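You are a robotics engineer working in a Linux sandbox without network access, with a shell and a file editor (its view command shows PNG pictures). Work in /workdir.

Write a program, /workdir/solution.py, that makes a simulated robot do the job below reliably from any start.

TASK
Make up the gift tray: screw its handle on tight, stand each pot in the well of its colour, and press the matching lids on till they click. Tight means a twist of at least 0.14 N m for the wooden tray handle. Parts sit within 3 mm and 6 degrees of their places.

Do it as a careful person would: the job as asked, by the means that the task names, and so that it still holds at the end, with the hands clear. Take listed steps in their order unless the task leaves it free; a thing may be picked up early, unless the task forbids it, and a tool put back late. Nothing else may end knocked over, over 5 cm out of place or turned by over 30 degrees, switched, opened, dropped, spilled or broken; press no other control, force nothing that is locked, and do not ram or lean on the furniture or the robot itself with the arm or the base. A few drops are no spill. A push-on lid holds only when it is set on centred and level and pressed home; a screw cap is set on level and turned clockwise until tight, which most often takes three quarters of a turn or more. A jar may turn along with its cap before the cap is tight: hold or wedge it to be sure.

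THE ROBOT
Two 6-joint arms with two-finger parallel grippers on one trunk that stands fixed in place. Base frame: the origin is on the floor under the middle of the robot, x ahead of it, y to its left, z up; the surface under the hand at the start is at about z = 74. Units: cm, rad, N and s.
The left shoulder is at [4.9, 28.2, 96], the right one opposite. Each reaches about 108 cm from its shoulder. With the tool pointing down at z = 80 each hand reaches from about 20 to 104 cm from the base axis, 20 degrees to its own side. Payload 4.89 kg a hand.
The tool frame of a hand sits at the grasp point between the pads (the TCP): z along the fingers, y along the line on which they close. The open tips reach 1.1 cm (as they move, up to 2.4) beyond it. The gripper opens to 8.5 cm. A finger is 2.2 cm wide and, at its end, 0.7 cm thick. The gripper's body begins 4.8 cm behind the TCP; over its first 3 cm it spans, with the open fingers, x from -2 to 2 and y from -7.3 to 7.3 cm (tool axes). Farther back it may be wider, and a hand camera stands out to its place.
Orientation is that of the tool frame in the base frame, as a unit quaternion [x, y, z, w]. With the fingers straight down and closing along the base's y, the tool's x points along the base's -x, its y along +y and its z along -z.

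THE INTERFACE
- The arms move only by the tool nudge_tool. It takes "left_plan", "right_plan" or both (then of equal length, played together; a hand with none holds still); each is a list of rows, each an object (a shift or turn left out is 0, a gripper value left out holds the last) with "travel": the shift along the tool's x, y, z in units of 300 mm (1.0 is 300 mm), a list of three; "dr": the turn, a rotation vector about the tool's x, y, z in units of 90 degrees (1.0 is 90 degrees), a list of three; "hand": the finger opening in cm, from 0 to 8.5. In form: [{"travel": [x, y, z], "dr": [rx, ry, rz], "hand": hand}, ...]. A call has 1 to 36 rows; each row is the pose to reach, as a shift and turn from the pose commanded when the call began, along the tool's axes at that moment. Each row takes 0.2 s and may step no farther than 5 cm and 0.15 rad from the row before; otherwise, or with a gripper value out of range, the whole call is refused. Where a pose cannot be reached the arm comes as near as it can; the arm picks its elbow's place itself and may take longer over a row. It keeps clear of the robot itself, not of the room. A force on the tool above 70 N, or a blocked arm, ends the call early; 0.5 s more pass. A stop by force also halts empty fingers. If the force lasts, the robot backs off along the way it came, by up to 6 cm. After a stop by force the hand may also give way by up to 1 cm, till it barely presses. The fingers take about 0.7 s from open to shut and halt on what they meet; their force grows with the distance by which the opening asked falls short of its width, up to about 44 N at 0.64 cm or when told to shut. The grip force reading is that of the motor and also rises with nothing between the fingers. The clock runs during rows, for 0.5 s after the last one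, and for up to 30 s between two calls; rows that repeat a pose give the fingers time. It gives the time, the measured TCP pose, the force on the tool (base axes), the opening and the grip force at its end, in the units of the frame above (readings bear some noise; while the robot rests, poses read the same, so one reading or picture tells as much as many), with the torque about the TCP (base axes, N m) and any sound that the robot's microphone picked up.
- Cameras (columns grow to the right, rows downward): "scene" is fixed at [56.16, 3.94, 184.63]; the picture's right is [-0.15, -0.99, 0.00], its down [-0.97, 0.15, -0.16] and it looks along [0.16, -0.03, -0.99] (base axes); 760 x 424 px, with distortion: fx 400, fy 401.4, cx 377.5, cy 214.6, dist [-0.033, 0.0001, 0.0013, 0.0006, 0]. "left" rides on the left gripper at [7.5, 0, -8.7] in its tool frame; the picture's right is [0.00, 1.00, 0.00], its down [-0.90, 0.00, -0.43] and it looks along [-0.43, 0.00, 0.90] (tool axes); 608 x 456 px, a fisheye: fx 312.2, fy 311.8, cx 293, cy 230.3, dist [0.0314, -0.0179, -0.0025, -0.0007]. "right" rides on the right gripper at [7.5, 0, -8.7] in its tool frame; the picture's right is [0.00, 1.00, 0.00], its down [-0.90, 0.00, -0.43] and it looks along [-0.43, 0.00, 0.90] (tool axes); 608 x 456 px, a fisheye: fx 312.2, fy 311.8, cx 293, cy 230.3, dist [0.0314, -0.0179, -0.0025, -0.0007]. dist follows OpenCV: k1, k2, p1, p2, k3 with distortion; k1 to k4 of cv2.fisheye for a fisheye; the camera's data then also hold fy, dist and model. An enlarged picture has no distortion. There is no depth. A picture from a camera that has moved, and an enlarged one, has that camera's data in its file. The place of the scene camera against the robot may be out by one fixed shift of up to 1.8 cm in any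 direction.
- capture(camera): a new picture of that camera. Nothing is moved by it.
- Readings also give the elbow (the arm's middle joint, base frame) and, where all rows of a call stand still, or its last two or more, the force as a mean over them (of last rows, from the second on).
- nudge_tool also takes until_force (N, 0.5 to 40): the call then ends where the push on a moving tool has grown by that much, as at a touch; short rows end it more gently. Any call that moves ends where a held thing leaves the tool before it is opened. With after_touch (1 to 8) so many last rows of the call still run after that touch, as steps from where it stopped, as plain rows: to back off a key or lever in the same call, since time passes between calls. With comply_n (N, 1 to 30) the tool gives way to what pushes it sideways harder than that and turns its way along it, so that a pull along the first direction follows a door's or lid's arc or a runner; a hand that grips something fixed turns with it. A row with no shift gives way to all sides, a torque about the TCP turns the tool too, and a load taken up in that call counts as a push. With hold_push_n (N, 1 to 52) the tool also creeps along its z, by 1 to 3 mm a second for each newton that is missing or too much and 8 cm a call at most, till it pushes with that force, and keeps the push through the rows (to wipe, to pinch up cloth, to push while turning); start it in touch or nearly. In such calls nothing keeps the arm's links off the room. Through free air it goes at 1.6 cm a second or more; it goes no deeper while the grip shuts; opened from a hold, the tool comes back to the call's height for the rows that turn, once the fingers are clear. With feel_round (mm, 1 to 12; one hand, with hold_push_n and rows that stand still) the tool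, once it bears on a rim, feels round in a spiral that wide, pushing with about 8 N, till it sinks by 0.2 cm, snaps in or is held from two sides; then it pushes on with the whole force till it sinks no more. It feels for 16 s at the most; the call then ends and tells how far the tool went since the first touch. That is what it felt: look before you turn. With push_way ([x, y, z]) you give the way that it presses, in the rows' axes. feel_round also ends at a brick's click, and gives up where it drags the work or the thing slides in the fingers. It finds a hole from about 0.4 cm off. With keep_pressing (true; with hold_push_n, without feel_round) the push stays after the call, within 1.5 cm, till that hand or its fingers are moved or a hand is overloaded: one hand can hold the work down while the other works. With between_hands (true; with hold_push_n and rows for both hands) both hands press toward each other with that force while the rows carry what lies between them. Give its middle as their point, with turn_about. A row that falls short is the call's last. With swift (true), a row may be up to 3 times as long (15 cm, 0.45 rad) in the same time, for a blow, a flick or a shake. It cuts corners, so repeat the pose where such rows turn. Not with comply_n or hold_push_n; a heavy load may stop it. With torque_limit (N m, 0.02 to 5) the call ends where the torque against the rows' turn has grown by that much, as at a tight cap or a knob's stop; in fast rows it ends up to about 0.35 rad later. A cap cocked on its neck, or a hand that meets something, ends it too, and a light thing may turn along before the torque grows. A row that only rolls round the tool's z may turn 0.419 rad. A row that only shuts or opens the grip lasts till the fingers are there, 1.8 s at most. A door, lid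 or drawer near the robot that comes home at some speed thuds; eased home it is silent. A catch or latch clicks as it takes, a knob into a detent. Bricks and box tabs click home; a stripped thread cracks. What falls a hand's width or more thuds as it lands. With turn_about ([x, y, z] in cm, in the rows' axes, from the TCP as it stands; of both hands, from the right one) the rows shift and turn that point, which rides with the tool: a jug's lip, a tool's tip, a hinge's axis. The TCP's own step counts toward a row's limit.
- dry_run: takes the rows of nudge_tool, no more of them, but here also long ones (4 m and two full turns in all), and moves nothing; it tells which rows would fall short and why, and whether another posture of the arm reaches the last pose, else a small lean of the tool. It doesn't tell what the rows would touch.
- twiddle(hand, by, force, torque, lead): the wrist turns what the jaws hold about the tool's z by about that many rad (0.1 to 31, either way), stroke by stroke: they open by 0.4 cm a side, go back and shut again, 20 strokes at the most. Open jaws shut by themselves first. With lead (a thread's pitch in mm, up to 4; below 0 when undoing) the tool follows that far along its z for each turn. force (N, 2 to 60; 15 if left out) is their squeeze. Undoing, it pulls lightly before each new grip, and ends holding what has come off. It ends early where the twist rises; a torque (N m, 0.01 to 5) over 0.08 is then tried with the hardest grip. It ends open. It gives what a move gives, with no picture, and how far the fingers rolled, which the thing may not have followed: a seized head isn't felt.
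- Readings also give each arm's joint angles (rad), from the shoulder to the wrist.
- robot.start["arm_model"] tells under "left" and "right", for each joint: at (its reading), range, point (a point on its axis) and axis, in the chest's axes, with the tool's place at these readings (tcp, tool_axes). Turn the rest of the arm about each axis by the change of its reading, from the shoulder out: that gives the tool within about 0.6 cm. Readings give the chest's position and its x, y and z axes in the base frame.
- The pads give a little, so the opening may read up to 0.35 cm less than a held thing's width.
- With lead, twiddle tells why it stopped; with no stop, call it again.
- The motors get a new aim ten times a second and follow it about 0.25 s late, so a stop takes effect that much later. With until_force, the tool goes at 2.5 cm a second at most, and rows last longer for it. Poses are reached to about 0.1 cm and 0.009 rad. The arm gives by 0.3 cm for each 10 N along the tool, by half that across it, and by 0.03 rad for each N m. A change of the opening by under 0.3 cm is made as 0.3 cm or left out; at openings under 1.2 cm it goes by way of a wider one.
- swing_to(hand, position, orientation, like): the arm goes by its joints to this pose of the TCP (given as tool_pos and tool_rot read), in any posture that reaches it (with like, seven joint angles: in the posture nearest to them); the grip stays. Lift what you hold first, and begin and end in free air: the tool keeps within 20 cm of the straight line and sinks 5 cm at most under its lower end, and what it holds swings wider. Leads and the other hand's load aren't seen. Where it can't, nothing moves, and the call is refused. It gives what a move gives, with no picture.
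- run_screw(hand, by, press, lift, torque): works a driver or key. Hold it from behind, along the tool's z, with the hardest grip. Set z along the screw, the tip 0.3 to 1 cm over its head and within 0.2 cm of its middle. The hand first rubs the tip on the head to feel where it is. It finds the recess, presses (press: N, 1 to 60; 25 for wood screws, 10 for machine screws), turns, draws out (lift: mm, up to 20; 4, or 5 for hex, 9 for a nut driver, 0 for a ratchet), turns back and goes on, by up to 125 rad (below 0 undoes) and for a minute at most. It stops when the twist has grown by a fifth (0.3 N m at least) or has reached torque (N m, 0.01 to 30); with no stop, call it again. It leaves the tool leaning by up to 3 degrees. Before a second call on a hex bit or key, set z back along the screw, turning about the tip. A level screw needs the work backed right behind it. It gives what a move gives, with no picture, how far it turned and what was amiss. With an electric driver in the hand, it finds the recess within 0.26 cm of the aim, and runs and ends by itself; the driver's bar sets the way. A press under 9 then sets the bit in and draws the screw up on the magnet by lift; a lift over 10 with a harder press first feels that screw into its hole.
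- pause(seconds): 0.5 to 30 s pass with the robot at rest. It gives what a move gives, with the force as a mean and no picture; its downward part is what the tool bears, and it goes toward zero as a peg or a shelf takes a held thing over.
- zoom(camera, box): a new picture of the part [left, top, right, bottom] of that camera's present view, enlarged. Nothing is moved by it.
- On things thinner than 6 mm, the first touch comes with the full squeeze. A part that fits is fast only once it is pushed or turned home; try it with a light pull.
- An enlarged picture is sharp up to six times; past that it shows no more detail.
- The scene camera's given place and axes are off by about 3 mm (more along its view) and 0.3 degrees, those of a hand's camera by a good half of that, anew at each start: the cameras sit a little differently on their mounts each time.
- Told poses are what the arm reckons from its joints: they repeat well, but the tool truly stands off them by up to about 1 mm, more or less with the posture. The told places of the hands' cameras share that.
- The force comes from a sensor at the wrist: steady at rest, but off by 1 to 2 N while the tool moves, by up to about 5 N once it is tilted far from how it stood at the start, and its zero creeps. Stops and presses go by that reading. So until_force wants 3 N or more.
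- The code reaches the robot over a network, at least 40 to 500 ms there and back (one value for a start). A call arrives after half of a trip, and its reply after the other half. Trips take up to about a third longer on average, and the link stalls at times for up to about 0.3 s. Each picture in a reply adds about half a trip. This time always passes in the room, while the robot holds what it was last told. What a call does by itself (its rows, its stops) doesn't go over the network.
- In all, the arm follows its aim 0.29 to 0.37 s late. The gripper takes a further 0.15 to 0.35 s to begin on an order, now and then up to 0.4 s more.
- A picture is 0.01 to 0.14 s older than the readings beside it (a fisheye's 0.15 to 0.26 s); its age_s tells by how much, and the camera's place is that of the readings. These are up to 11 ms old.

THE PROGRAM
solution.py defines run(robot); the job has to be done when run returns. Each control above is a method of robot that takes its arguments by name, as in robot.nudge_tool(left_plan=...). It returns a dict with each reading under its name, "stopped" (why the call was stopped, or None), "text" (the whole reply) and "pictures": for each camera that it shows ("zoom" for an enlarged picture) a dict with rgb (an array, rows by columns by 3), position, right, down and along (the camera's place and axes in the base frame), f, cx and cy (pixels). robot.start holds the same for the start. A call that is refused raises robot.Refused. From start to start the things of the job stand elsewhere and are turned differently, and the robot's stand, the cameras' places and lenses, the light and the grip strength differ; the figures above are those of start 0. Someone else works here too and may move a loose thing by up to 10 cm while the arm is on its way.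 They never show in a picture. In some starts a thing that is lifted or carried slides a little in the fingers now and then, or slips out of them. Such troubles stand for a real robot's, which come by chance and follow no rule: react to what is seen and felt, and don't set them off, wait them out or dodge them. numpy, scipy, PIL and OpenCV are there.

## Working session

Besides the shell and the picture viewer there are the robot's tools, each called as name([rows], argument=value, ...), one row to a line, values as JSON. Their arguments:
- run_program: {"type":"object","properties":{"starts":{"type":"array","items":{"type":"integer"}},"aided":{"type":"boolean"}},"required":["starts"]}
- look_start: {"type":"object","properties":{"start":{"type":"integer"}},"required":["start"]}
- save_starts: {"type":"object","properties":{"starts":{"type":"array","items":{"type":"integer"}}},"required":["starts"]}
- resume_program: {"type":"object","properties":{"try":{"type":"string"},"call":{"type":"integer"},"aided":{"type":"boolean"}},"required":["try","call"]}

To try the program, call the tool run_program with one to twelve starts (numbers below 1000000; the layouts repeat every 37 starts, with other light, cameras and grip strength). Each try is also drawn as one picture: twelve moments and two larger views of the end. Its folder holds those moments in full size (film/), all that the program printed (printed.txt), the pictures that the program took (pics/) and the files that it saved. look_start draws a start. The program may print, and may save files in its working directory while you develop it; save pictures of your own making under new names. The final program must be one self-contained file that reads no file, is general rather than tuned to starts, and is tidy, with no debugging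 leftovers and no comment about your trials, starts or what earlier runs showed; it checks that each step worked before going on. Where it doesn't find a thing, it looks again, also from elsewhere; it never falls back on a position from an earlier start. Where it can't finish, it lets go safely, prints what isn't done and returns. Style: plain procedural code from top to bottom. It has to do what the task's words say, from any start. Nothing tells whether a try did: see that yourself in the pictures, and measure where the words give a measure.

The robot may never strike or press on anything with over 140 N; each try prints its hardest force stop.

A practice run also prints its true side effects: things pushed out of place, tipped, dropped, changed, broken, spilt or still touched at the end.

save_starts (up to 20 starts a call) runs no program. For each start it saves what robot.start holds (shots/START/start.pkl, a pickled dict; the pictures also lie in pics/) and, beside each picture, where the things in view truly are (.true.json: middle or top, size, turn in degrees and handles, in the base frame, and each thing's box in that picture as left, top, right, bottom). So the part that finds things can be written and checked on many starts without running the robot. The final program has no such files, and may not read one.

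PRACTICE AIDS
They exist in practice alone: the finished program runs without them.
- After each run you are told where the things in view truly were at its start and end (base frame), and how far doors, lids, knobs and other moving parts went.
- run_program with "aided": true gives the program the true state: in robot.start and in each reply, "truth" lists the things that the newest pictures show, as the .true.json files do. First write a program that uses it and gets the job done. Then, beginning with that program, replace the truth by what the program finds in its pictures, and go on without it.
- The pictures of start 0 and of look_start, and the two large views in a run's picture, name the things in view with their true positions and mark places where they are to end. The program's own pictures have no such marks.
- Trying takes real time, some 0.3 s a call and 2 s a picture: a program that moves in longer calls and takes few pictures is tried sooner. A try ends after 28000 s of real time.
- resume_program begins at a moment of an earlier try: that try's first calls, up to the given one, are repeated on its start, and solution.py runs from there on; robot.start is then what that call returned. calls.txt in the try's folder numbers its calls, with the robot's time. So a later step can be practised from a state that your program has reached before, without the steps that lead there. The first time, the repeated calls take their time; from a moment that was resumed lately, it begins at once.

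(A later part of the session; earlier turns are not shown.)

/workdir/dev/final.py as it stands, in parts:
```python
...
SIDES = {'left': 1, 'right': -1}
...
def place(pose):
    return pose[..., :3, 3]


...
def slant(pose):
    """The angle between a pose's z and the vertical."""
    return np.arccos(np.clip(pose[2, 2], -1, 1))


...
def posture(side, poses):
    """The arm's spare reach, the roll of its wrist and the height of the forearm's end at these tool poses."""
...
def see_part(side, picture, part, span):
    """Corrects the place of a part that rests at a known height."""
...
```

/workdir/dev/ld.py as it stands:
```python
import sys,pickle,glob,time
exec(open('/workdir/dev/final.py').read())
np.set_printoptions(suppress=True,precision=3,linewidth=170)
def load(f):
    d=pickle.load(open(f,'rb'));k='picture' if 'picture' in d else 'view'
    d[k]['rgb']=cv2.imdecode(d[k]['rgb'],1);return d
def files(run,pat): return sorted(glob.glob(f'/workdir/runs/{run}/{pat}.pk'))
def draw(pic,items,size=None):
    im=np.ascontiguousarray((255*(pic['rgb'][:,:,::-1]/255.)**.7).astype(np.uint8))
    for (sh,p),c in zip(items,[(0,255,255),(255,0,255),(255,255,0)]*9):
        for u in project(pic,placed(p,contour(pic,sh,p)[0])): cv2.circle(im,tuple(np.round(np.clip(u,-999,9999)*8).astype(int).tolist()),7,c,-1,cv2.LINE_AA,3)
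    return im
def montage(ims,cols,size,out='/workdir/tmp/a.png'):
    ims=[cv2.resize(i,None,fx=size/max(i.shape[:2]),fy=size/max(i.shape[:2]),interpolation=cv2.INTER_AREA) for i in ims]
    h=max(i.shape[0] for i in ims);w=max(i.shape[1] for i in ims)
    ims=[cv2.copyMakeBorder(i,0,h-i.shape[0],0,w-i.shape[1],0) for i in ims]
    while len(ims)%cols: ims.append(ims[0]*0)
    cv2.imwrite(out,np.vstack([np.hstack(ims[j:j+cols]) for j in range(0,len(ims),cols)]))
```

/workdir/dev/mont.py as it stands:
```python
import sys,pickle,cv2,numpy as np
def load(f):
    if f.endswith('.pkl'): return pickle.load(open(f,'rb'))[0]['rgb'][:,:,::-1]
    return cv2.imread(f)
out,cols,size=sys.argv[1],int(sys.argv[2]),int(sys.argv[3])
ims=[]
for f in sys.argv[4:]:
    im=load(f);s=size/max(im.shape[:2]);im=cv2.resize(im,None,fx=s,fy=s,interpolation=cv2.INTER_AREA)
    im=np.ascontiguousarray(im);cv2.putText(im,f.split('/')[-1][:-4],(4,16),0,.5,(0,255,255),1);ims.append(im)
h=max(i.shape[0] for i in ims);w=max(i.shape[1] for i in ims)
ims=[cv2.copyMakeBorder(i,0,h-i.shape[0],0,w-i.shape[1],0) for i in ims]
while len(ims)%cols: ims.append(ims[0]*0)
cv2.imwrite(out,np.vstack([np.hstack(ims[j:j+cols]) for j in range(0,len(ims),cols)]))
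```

View /workdir/runs/020_start7/film.png

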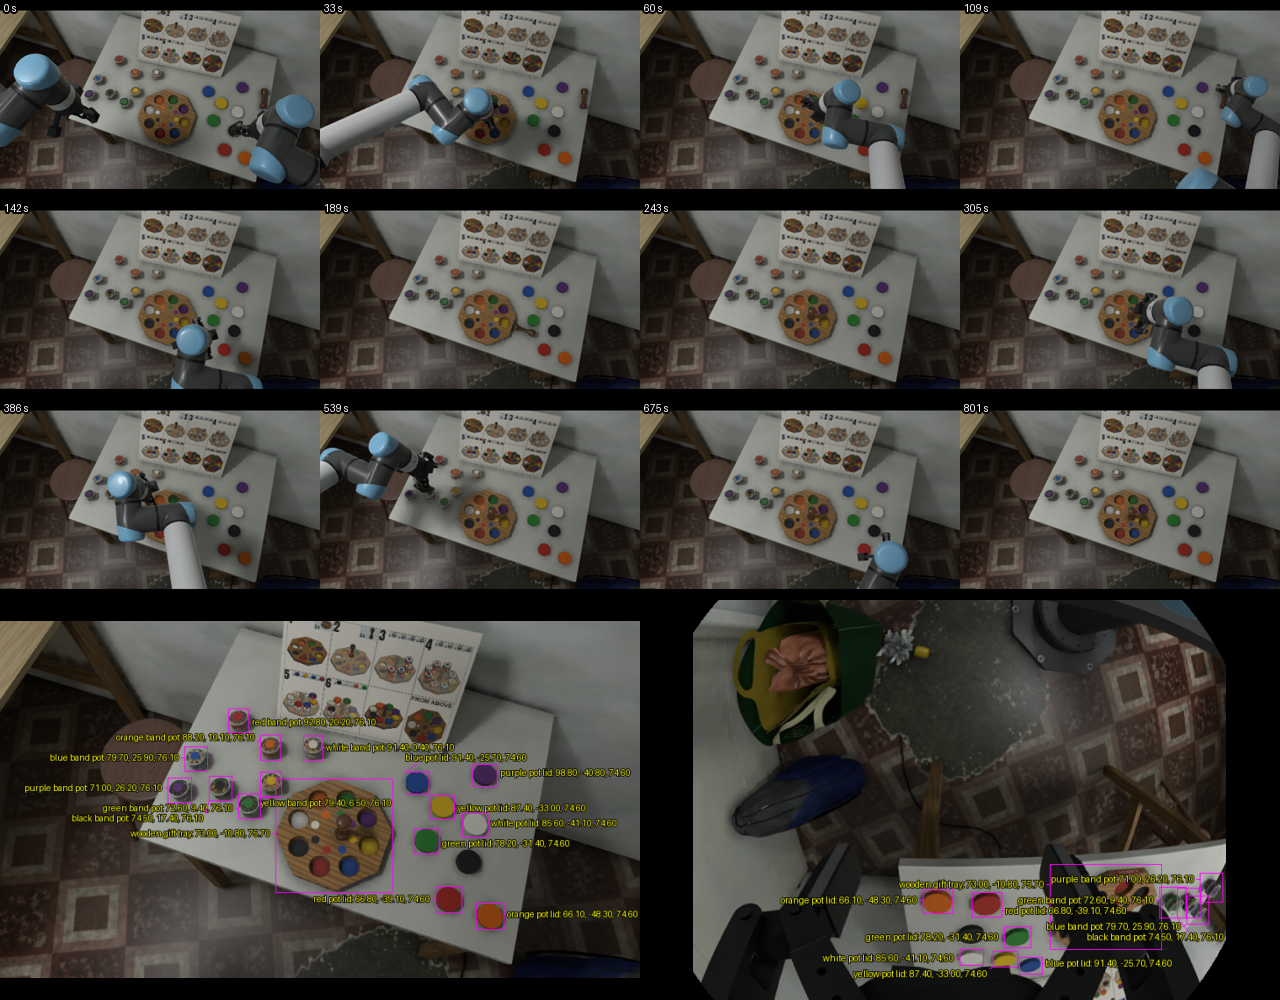

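```bash
cd /workdir; awk '/relay \(.lid., .black.\)/{c++} c==1' runs/020_start11/log.txt | head -18 | cut -c1-200; echo; awk '/relay \(.lid., .white.\)/{c++} c==1' runs/020_start11/log.txt | head -24 | cut -c1-200; python3 dev/mont.py tmp/a.png 4 450 runs/020_start11/m054[5-9]*.jpg runs/020_start11/m055[0-2]*.jpg runs/020_start11/m065[2-9]*.jpg runs/020_start11/m028[0-2]*.jpg runs/020_start11/m027[6-9]*.jpg runs/020_start11/m041[0-6]*.jpg
```

```text
  relay ('lid', 'black') cost 53.0 right tilt -116 [67.6, 15.91, 76.54] z[0.466, 0.807, 0.362]
PICK_UP right ('lid', 'black') real 961
  #542 1136.3 park/travel/follow left [37.64, 44.75, 102.18] F [0.0, -0.5, 0.2] gap 8.52 0.2   
  #543 1137.1 park/travel/follow left [36.03, 46.01, 101.99] F [0.3, 0.2, -0.7] gap 8.52 0.1   
  #544 1142.1 pick_up/travel/follow right [61.46, -6.38, 84.84] F [-0.4, 0.3, 0.2] gap 5.92 0.1   
  #545 1145.1 pick_up/travel/follow right [74.12, 13.51, 83.02] F [0.3, -0.6, 0.2] gap 5.92 0.1   
  #546 1145.9 pick_up/travel/follow right [74.23, 13.44, 82.99] F [-0.4, -0.2, 0.3] gap 5.92 0.1   
  #547 1147.3 g/pick_up/set_fingers right [74.16, 13.37, 83.0] F [-0.2, 0.3, 0.7] gap 6.52 0.1   
  match #548 see_part score 0.58 [74.71, 12.78, 75.22] z[-0.0, -0.0, -1.0] moved [-0.18, 0.05, 0.0] 0.0s
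  #549 1148.3 g/pick_up/follow right [74.09, 13.42, 82.97] F [-1.0, 0.1, 0.7] gap 6.52 0.0   
  #550 1151.0 pick_up/lower/follow right [74.05, 13.51, 77.67] F [-0.4, 0.1, 0.9] gap 6.52 0.0   
  match #551 see_part score 0.65 [74.76, 12.83, 75.22] z[-0.0, -0.0, -1.0] moved [0.05, 0.05, 0.0] 0.0s
  #552 1152.8 g/pick_up/set_fingers right [74.05, 13.51, 77.68] F [-0.4, -0.1, 1.1] gap 4.92 0.2   
TROUBLE #552 in pick_up RuntimeError('the fingers missed the black lid')
CLEAR_HANDS real 975
  #553 1154.4 g/clear_hands/set_fingers right [74.05, 13.51, 77.68] F [-0.4, 0.1, 1.3] gap 6.04 0.1   
  #554 1155.5 park/travel/follow right [74.06, 13.53, 82.96] F [-0.1, -0.1, -0.5] gap 6.04 0.1   
  #555 1160.5 park/travel/follow right [48.84, -26.18, 94.15] F [0.7, 0.4, 0.2] gap 6.04 0.0   

  relay ('lid', 'white') cost 53.0 left tilt -116 [67.6, 19.89, 76.54] z[0.466, -0.807, 0.362]
PICK_UP left ('lid', 'white') real 1115
  #649 1352.8 pick_up/travel/follow left [80.19, 21.49, 82.76] F [-1.4, -1.4, -1.4] gap 8.52 0.0   
  #650 1355.8 pick_up/travel/follow left [86.67, 18.5, 82.54] F [-0.5, 0.0, 0.2] gap 8.52 0.1   
  #651 1357.4 g/pick_up/set_fingers left [86.64, 18.47, 82.58] F [-0.7, -0.3, 0.1] gap 6.52 0.1   
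  match #652 see_part score 0.60 [86.73, 17.7, 75.22] z[-0.0, 0.0, -1.0] moved [0.12, 0.08, 0.0] 0.0s
  #653 1358.4 g/pick_up/follow left [86.83, 18.55, 82.58] F [-1.4, -0.7, 0.9] gap 6.52 0.1   
  #654 1362.0 pick_up/lower/follow left [86.8, 18.55, 76.02] F [-1.1, -0.5, 1.4] gap 6.52 0.1   
  match #655 see_part score 0.69 [86.71, 17.73, 75.22] z[-0.0, 0.0, -1.0] moved [-0.02, 0.04, 0.0] 0.0s
  #656 1364.0 g/pick_up/set_fingers left [86.79, 18.55, 76.03] F [-1.2, -0.3, 1.4] gap 5.36 19.3   
LAY_DOWN left real 1127
  #657 1365.1 lay_down/travel/follow left [86.78, 18.57, 78.2] F [-0.5, 0.4, 0.4] gap 5.36 19.0   
  #658 1370.2 lay_down/travel/follow left [73.27, 20.53, 79.92] F [0.6, 0.5, 0.1] gap 5.36 19.4   
  #659 1372.8 lay_down/travel/follow left [67.1, 20.83, 79.14] F [-0.4, 1.6, 0.6] gap 5.36 19.1   
  #660 1373.6 lay_down/travel/follow left [67.11, 20.82, 78.96] F [-0.2, 0.8, 0.5] gap 5.36 19.2   
  #661 1376.6 lay_down/lower/follow left [67.03, 20.75, 77.05] F [0.2, 1.4, 1.7] gap 5.36 18.9   stopped in row 12 (left hand): the force on the tool changed by as much as was asked; the commanded pos
  #662 1378.2 lay_down/let_go/set_fingers left [67.02, 20.75, 77.05] F [-0.1, 1.6, 1.0] gap 6.48 0.0   
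FIND_CLOSELY ('lid', 'white') real 1141
  #663 1379.9 find_closely/inspect/set_fingers left [67.02, 20.75, 77.05] F [-0.2, 1.5, 1.2] gap 8.48 0.1   
  #664 1380.9 look_at/travel/follow left [67.04, 20.75, 82.73] F [0.2, 1.0, -0.3] gap 8.48 0.0   
  #665 1383.5 look_at/travel/follow left [70.49, 18.0, 94.08] F [-0.8, 0.2, -0.7] gap 8.48 0.0   
  #667 1386.9 look_at/travel/follow left [63.18, 18.67, 93.57] F [0.9, 0.0, -0.2] gap 8.48 0.1   
  #668 1387.7 look_at/travel/follow left [63.04, 18.65, 93.54] F [0.4, 0.4, -0.3] gap 8.48 0.1   
  #670 1392.8 look_at/travel/follow left [65.2, 22.94, 93.6] F [-0.3, 0.2, -0.2] gap 8.48 0.1   [ WARN:0@0.022] global loadsave.cpp:275 findDecoder imread_('runs/020_start11/m028[0-2]*.jpg'): can't open/read file: check file path/integrity
Traceback (most recent call last):
  File "/workdir/dev/mont.py", line 8, in <module>
    im=load(f);s=size/max(im.shape[:2]);im=cv2.resize(im,None,fx=s,fy=s,interpolation=cv2.INTER_AREA)
                          ^^^^^^^^
AttributeError: 'NoneType' object has no attribute 'shape'
```

View /workdir/tmp/a.png

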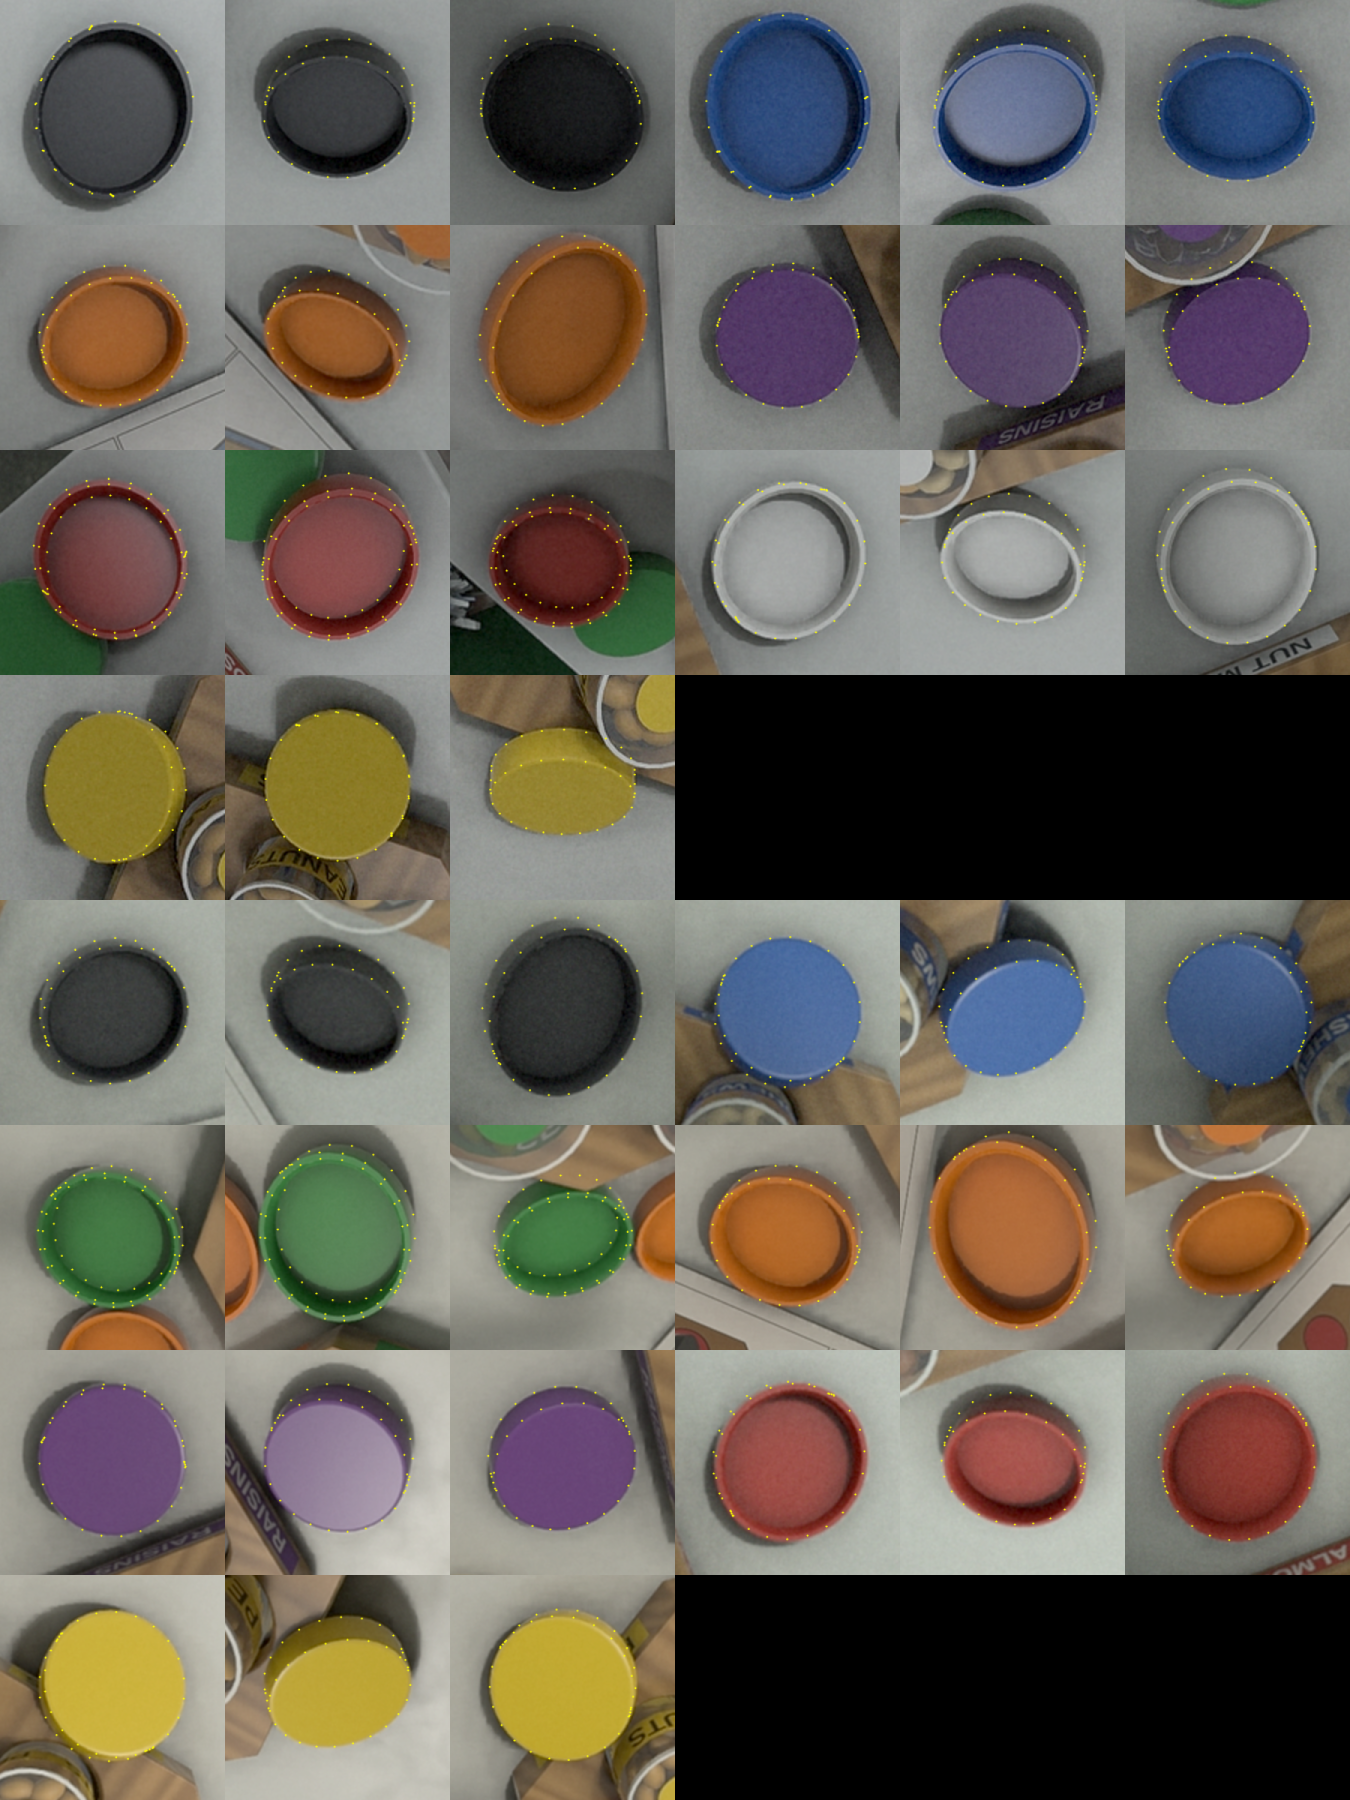

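```bash
cd /workdir; ls runs/020_start11 | grep -v "^m0\|^f0\|^snap\|^view"; grep -n "^55[0-1]\|^580\|^654" runs/020_start11/calls.txt | cut -c1-400; awk '/relay \(.lid., .black.\)/{c++} c==3' runs/020_start11/log.txt | head -14 | cut -c1-160; cat > dev/st6.py <<'EOF'
exec(open('/workdir/dev/ld.py').read())
for f in sorted(glob.glob('runs/020_start11/m*see_part.pk')):
    d=pickle.load(open(f,'rb'))
    if slant(d['out'])>3:
        for s in SIDES:
            T=d['tools'][s]
            if T[2,3]<79: print(f[-26:],s,place(T),T[:3,2],np.round(posture(s,T),2))
EOF
python3 dev/st6.py
```

```text
calls.txt
film
film.png
log.txt
pics
printed.txt
solution.py
550:550 1151.0 s nudge_tool
551:551 1151.1 s zoom
580:580 1205.4 s zoom
654:654 1362.0 s nudge_tool
  relay ('lid', 'black') cost 53.0 right tilt -116 [67.4, 13.12, 76.54] z[0.807, 0.466, 0.362]
PICK_UP right ('lid', 'black') real 1328
  #789 1610.3 pick_up/travel/follow right [93.38, -0.56, 83.72] F [1.1, 0.2, -0.8] gap 0.0 18.5   
  #790 1615.3 pick_up/travel/follow right [75.08, 12.87, 83.45] F [0.2, 0.1, -0.2] gap 0.0 18.1   
  #791 1616.1 pick_up/travel/follow right [74.1, 13.41, 83.19] F [0.1, -0.7, 0.3] gap 0.0 18.6   
  #792 1618.2 g/pick_up/set_fingers right [74.09, 13.42, 83.18] F [0.0, -0.4, 0.1] gap 6.52 0.1   
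  match #793 see_part score 0.61 [74.7, 12.77, 75.22] z[-0.0, 0.0, -1.0] moved [-0.14, 0.0, 0.0] 0.0s
  #794 1619.1 g/pick_up/follow right [74.09, 13.42, 83.18] F [-0.1, 0.0, 0.8] gap 6.52 0.0   
  #795 1622.8 pick_up/lower/follow right [73.99, 13.43, 76.11] F [0.3, -0.3, 0.3] gap 6.52 0.1   
  match #796 see_part score 0.53 [74.68, 12.86, 75.22] z[-0.0, 0.0, -1.0] moved [-0.02, 0.08, 0.0] 0.0s
  #797 1624.6 g/pick_up/set_fingers right [73.99, 13.43, 76.13] F [-0.1, -0.1, 0.1] gap 5.44 18.8   
LAY_DOWN right real 1338
  #798 1625.7 lay_down/travel/follow right [74.01, 13.42, 78.42] F [-0.3, -0.4, 0.1] gap 5.44 19.0   
  #799 1630.7 lay_down/travel/follow right [67.3, 12.93, 79.63] F [1.1, 0.4, 0.0] gap 5.4 18.1   
rt11/m0278_093_see_part.pk right [ 95.191 -13.826  76.139] [ 0.141  0.853 -0.502] [ 5.93 -1.76 86.68]
rt11/m0413_113_see_part.pk right [ 70.861 -13.026  76.089] [-0.046  0.862 -0.504] [26.06 -1.3  90.53]
rt11/m0551_133_see_part.pk right [74.091 13.464 77.549] [ 0.631 -0.64  -0.438] [ 3.87  1.57 88.17]
rt11/m0655_139_see_part.pk left [86.8   18.55  76.019] [-0.086 -0.891 -0.445] [ 8.78 -1.08 91.04]
rt11/m0796_164_see_part.pk right [74.031 13.384 75.989] [ 0.659 -0.607 -0.444] [ 4.7   1.68 85.74]
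```

```bash
cd /workdir; cat > solution.py <<'EOF'
import numpy as np
from scipy.spatial.transform import Rotation
def run(robot):
    s = robot.start
    R = Rotation.from_quat(s['right_tool_rot']).as_matrix()
    rows = [{'travel': (R.T @ [0, 0, -h] / 30).tolist()} for h in (1.5, 3, 4.5, 5.5, 6.2, 6.6, 6.9)]
    r = robot.dry_run(right_plan=rows); print({k: v for k, v in r.items() if k != 'pictures'})
    r = robot.nudge_tool(right_plan=rows, until_force=4); print(r['text'], r['stopped']); print(list(r))
EOF
```

```text
(no output)
```

resume_program(try="020_start11", call=549)

```text
start 11: the program ran to its end; ended at 1152 s after 2 calls; force stops 0; side effects: none; picture: runs/021_start11/film.png
truly, at the start (base frame, cm): wooden gift tray middle [84.8, 0.3, 75.7], turned -97.0 degrees; red band pot middle [81.8, 27.5, 76.1], turned -109.0 degrees; blue band pot middle [91.0, 35.1, 76.1], turned 75.0 degrees; yellow band pot middle [65.1, 16.0, 76.1], turned 73.0 degrees; purple band pot middle [66.2, 35.9, 76.1], turned 88.0 degrees; green band pot middle [75.6, 36.0, 76.1], turned 77.0 degrees; orange band pot middle [63.4, 23.9, 76.1], turned -73.0 degrees; white band pot middle [101.0, 26.2, 76.1], turned 61.0 degrees; black band pot middle [65.4, 6.5, 76.1], turned -28.0 degrees; red pot lid middle [80.2, -31.9, 74.6], turned -33.0 degrees; blue pot lid middle [85.4, -22.7, 74.6], turned 172.0 degrees; yellow pot lid middle [96.0, -39.1, 74.6], turned -7.0 degrees; purple pot lid middle [84.9, -40.9, 74.6], turned 101.0 degrees; green pot lid middle [70.0, -19.2, 74.6], turned 93.0 degrees; orange pot lid middle [78.1, -21.5, 74.6], turned -90.0 degrees; white pot lid middle [94.4, -25.7, 74.6], turned -47.0 degrees
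truly, at the end (base frame, cm): wooden gift tray middle [84.6, 0.4, 75.7], turned -96.0 degrees; red band pot middle [76.2, 1.5, 76.8], turned -170.0 degrees; blue band pot middle [77.9, -4.9, 76.8], turned 93.0 degrees; yellow band pot middle [83.6, -8.1, 76.8], turned 44.0 degrees; purple band pot middle [90.0, -6.2, 76.8], turned 90.0 degrees; green band pot middle [93.0, -0.5, 76.8], turned 179.0 degrees; orange band pot middle [91.2, 5.7, 76.8], turned 22.0 degrees; white band pot middle [85.6, 8.8, 76.8], turned 84.0 degrees; black band pot middle [79.4, 7.1, 76.8], turned -74.0 degrees; red pot lid middle [76.2, 1.5, 78.6], turned -63.0 degrees; blue pot lid middle [77.9, -4.9, 78.6], turned -91.0 degrees; yellow pot lid middle [83.6, -8.1, 78.6], turned 135.0 degrees; purple pot lid middle [90.0, -6.2, 78.6], turned 146.0 degrees; green pot lid middle [70.0, -19.2, 74.6], turned 93.0 degrees; orange pot lid middle [78.1, -21.5, 74.6], turned -90.0 degrees; white pot lid middle [94.4, -25.7, 74.6], turned -47.0 degrees
{'stopped': None, 'text': 'every row is in reach', 'every row is in reach': ''}
time_s: 1151.9
left_tool_pos: [36.02, 45.98, 101.98]
left_tool_rot: [0.003, 1.0, 0.003, 0.0]
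left_contact_force: [0.0, -1.0, 0.1]
left_torque: [0.14, 0.0, 0.0]
left_finger_gap: 8.52
left_gripper_force: 0.1
left_joint angles: [-0.586, -0.531, 0.0, 2.267, 1.74, 1.576, -0.592]
left_elbow: [-11.5, 29.5, 132.73]
right_tool_pos: [74.13, 13.43, 76.07]
right_tool_rot: [0.782, -0.328, 0.489, 0.204]
right_contact_force: [0.2, -0.2, 1.1]
right_torque: [0.09, 0.16, 0.11]
right_finger_gap: 6.52
right_gripper_force: 0.2
right_joint angles: [0.778, 1.4, 0.0, 0.606, 2.007, 2.688, -1.569]
right_elbow: [35.31, -12.11, 103.19]
right joints allow a turn about the tool's z of: [2.094, 0.0]
chest position: [-0.0, 0.02, 96.01]
chest axes: [[1.0, 0.0, 0.0], [0.0, 1.0, 0.0], [0.0, 0.0, 1.0]] None
['stopped', 'text', 'time_s', 'left_tool_pos', 'left_tool_rot', 'left_contact_force', 'left_torque', 'left_finger_gap', 'left_gripper_force', 'left_joint angles', 'left_elbow', 'right_tool_pos', 'right_tool_rot', 'right_contact_force', 'right_torque', 'right_finger_gap', 'right_gripper_force', 'right_joint angles', 'right_elbow', "right joints allow a turn about the tool's z of", 'chest position', 'chest axes', 'pictures']
```

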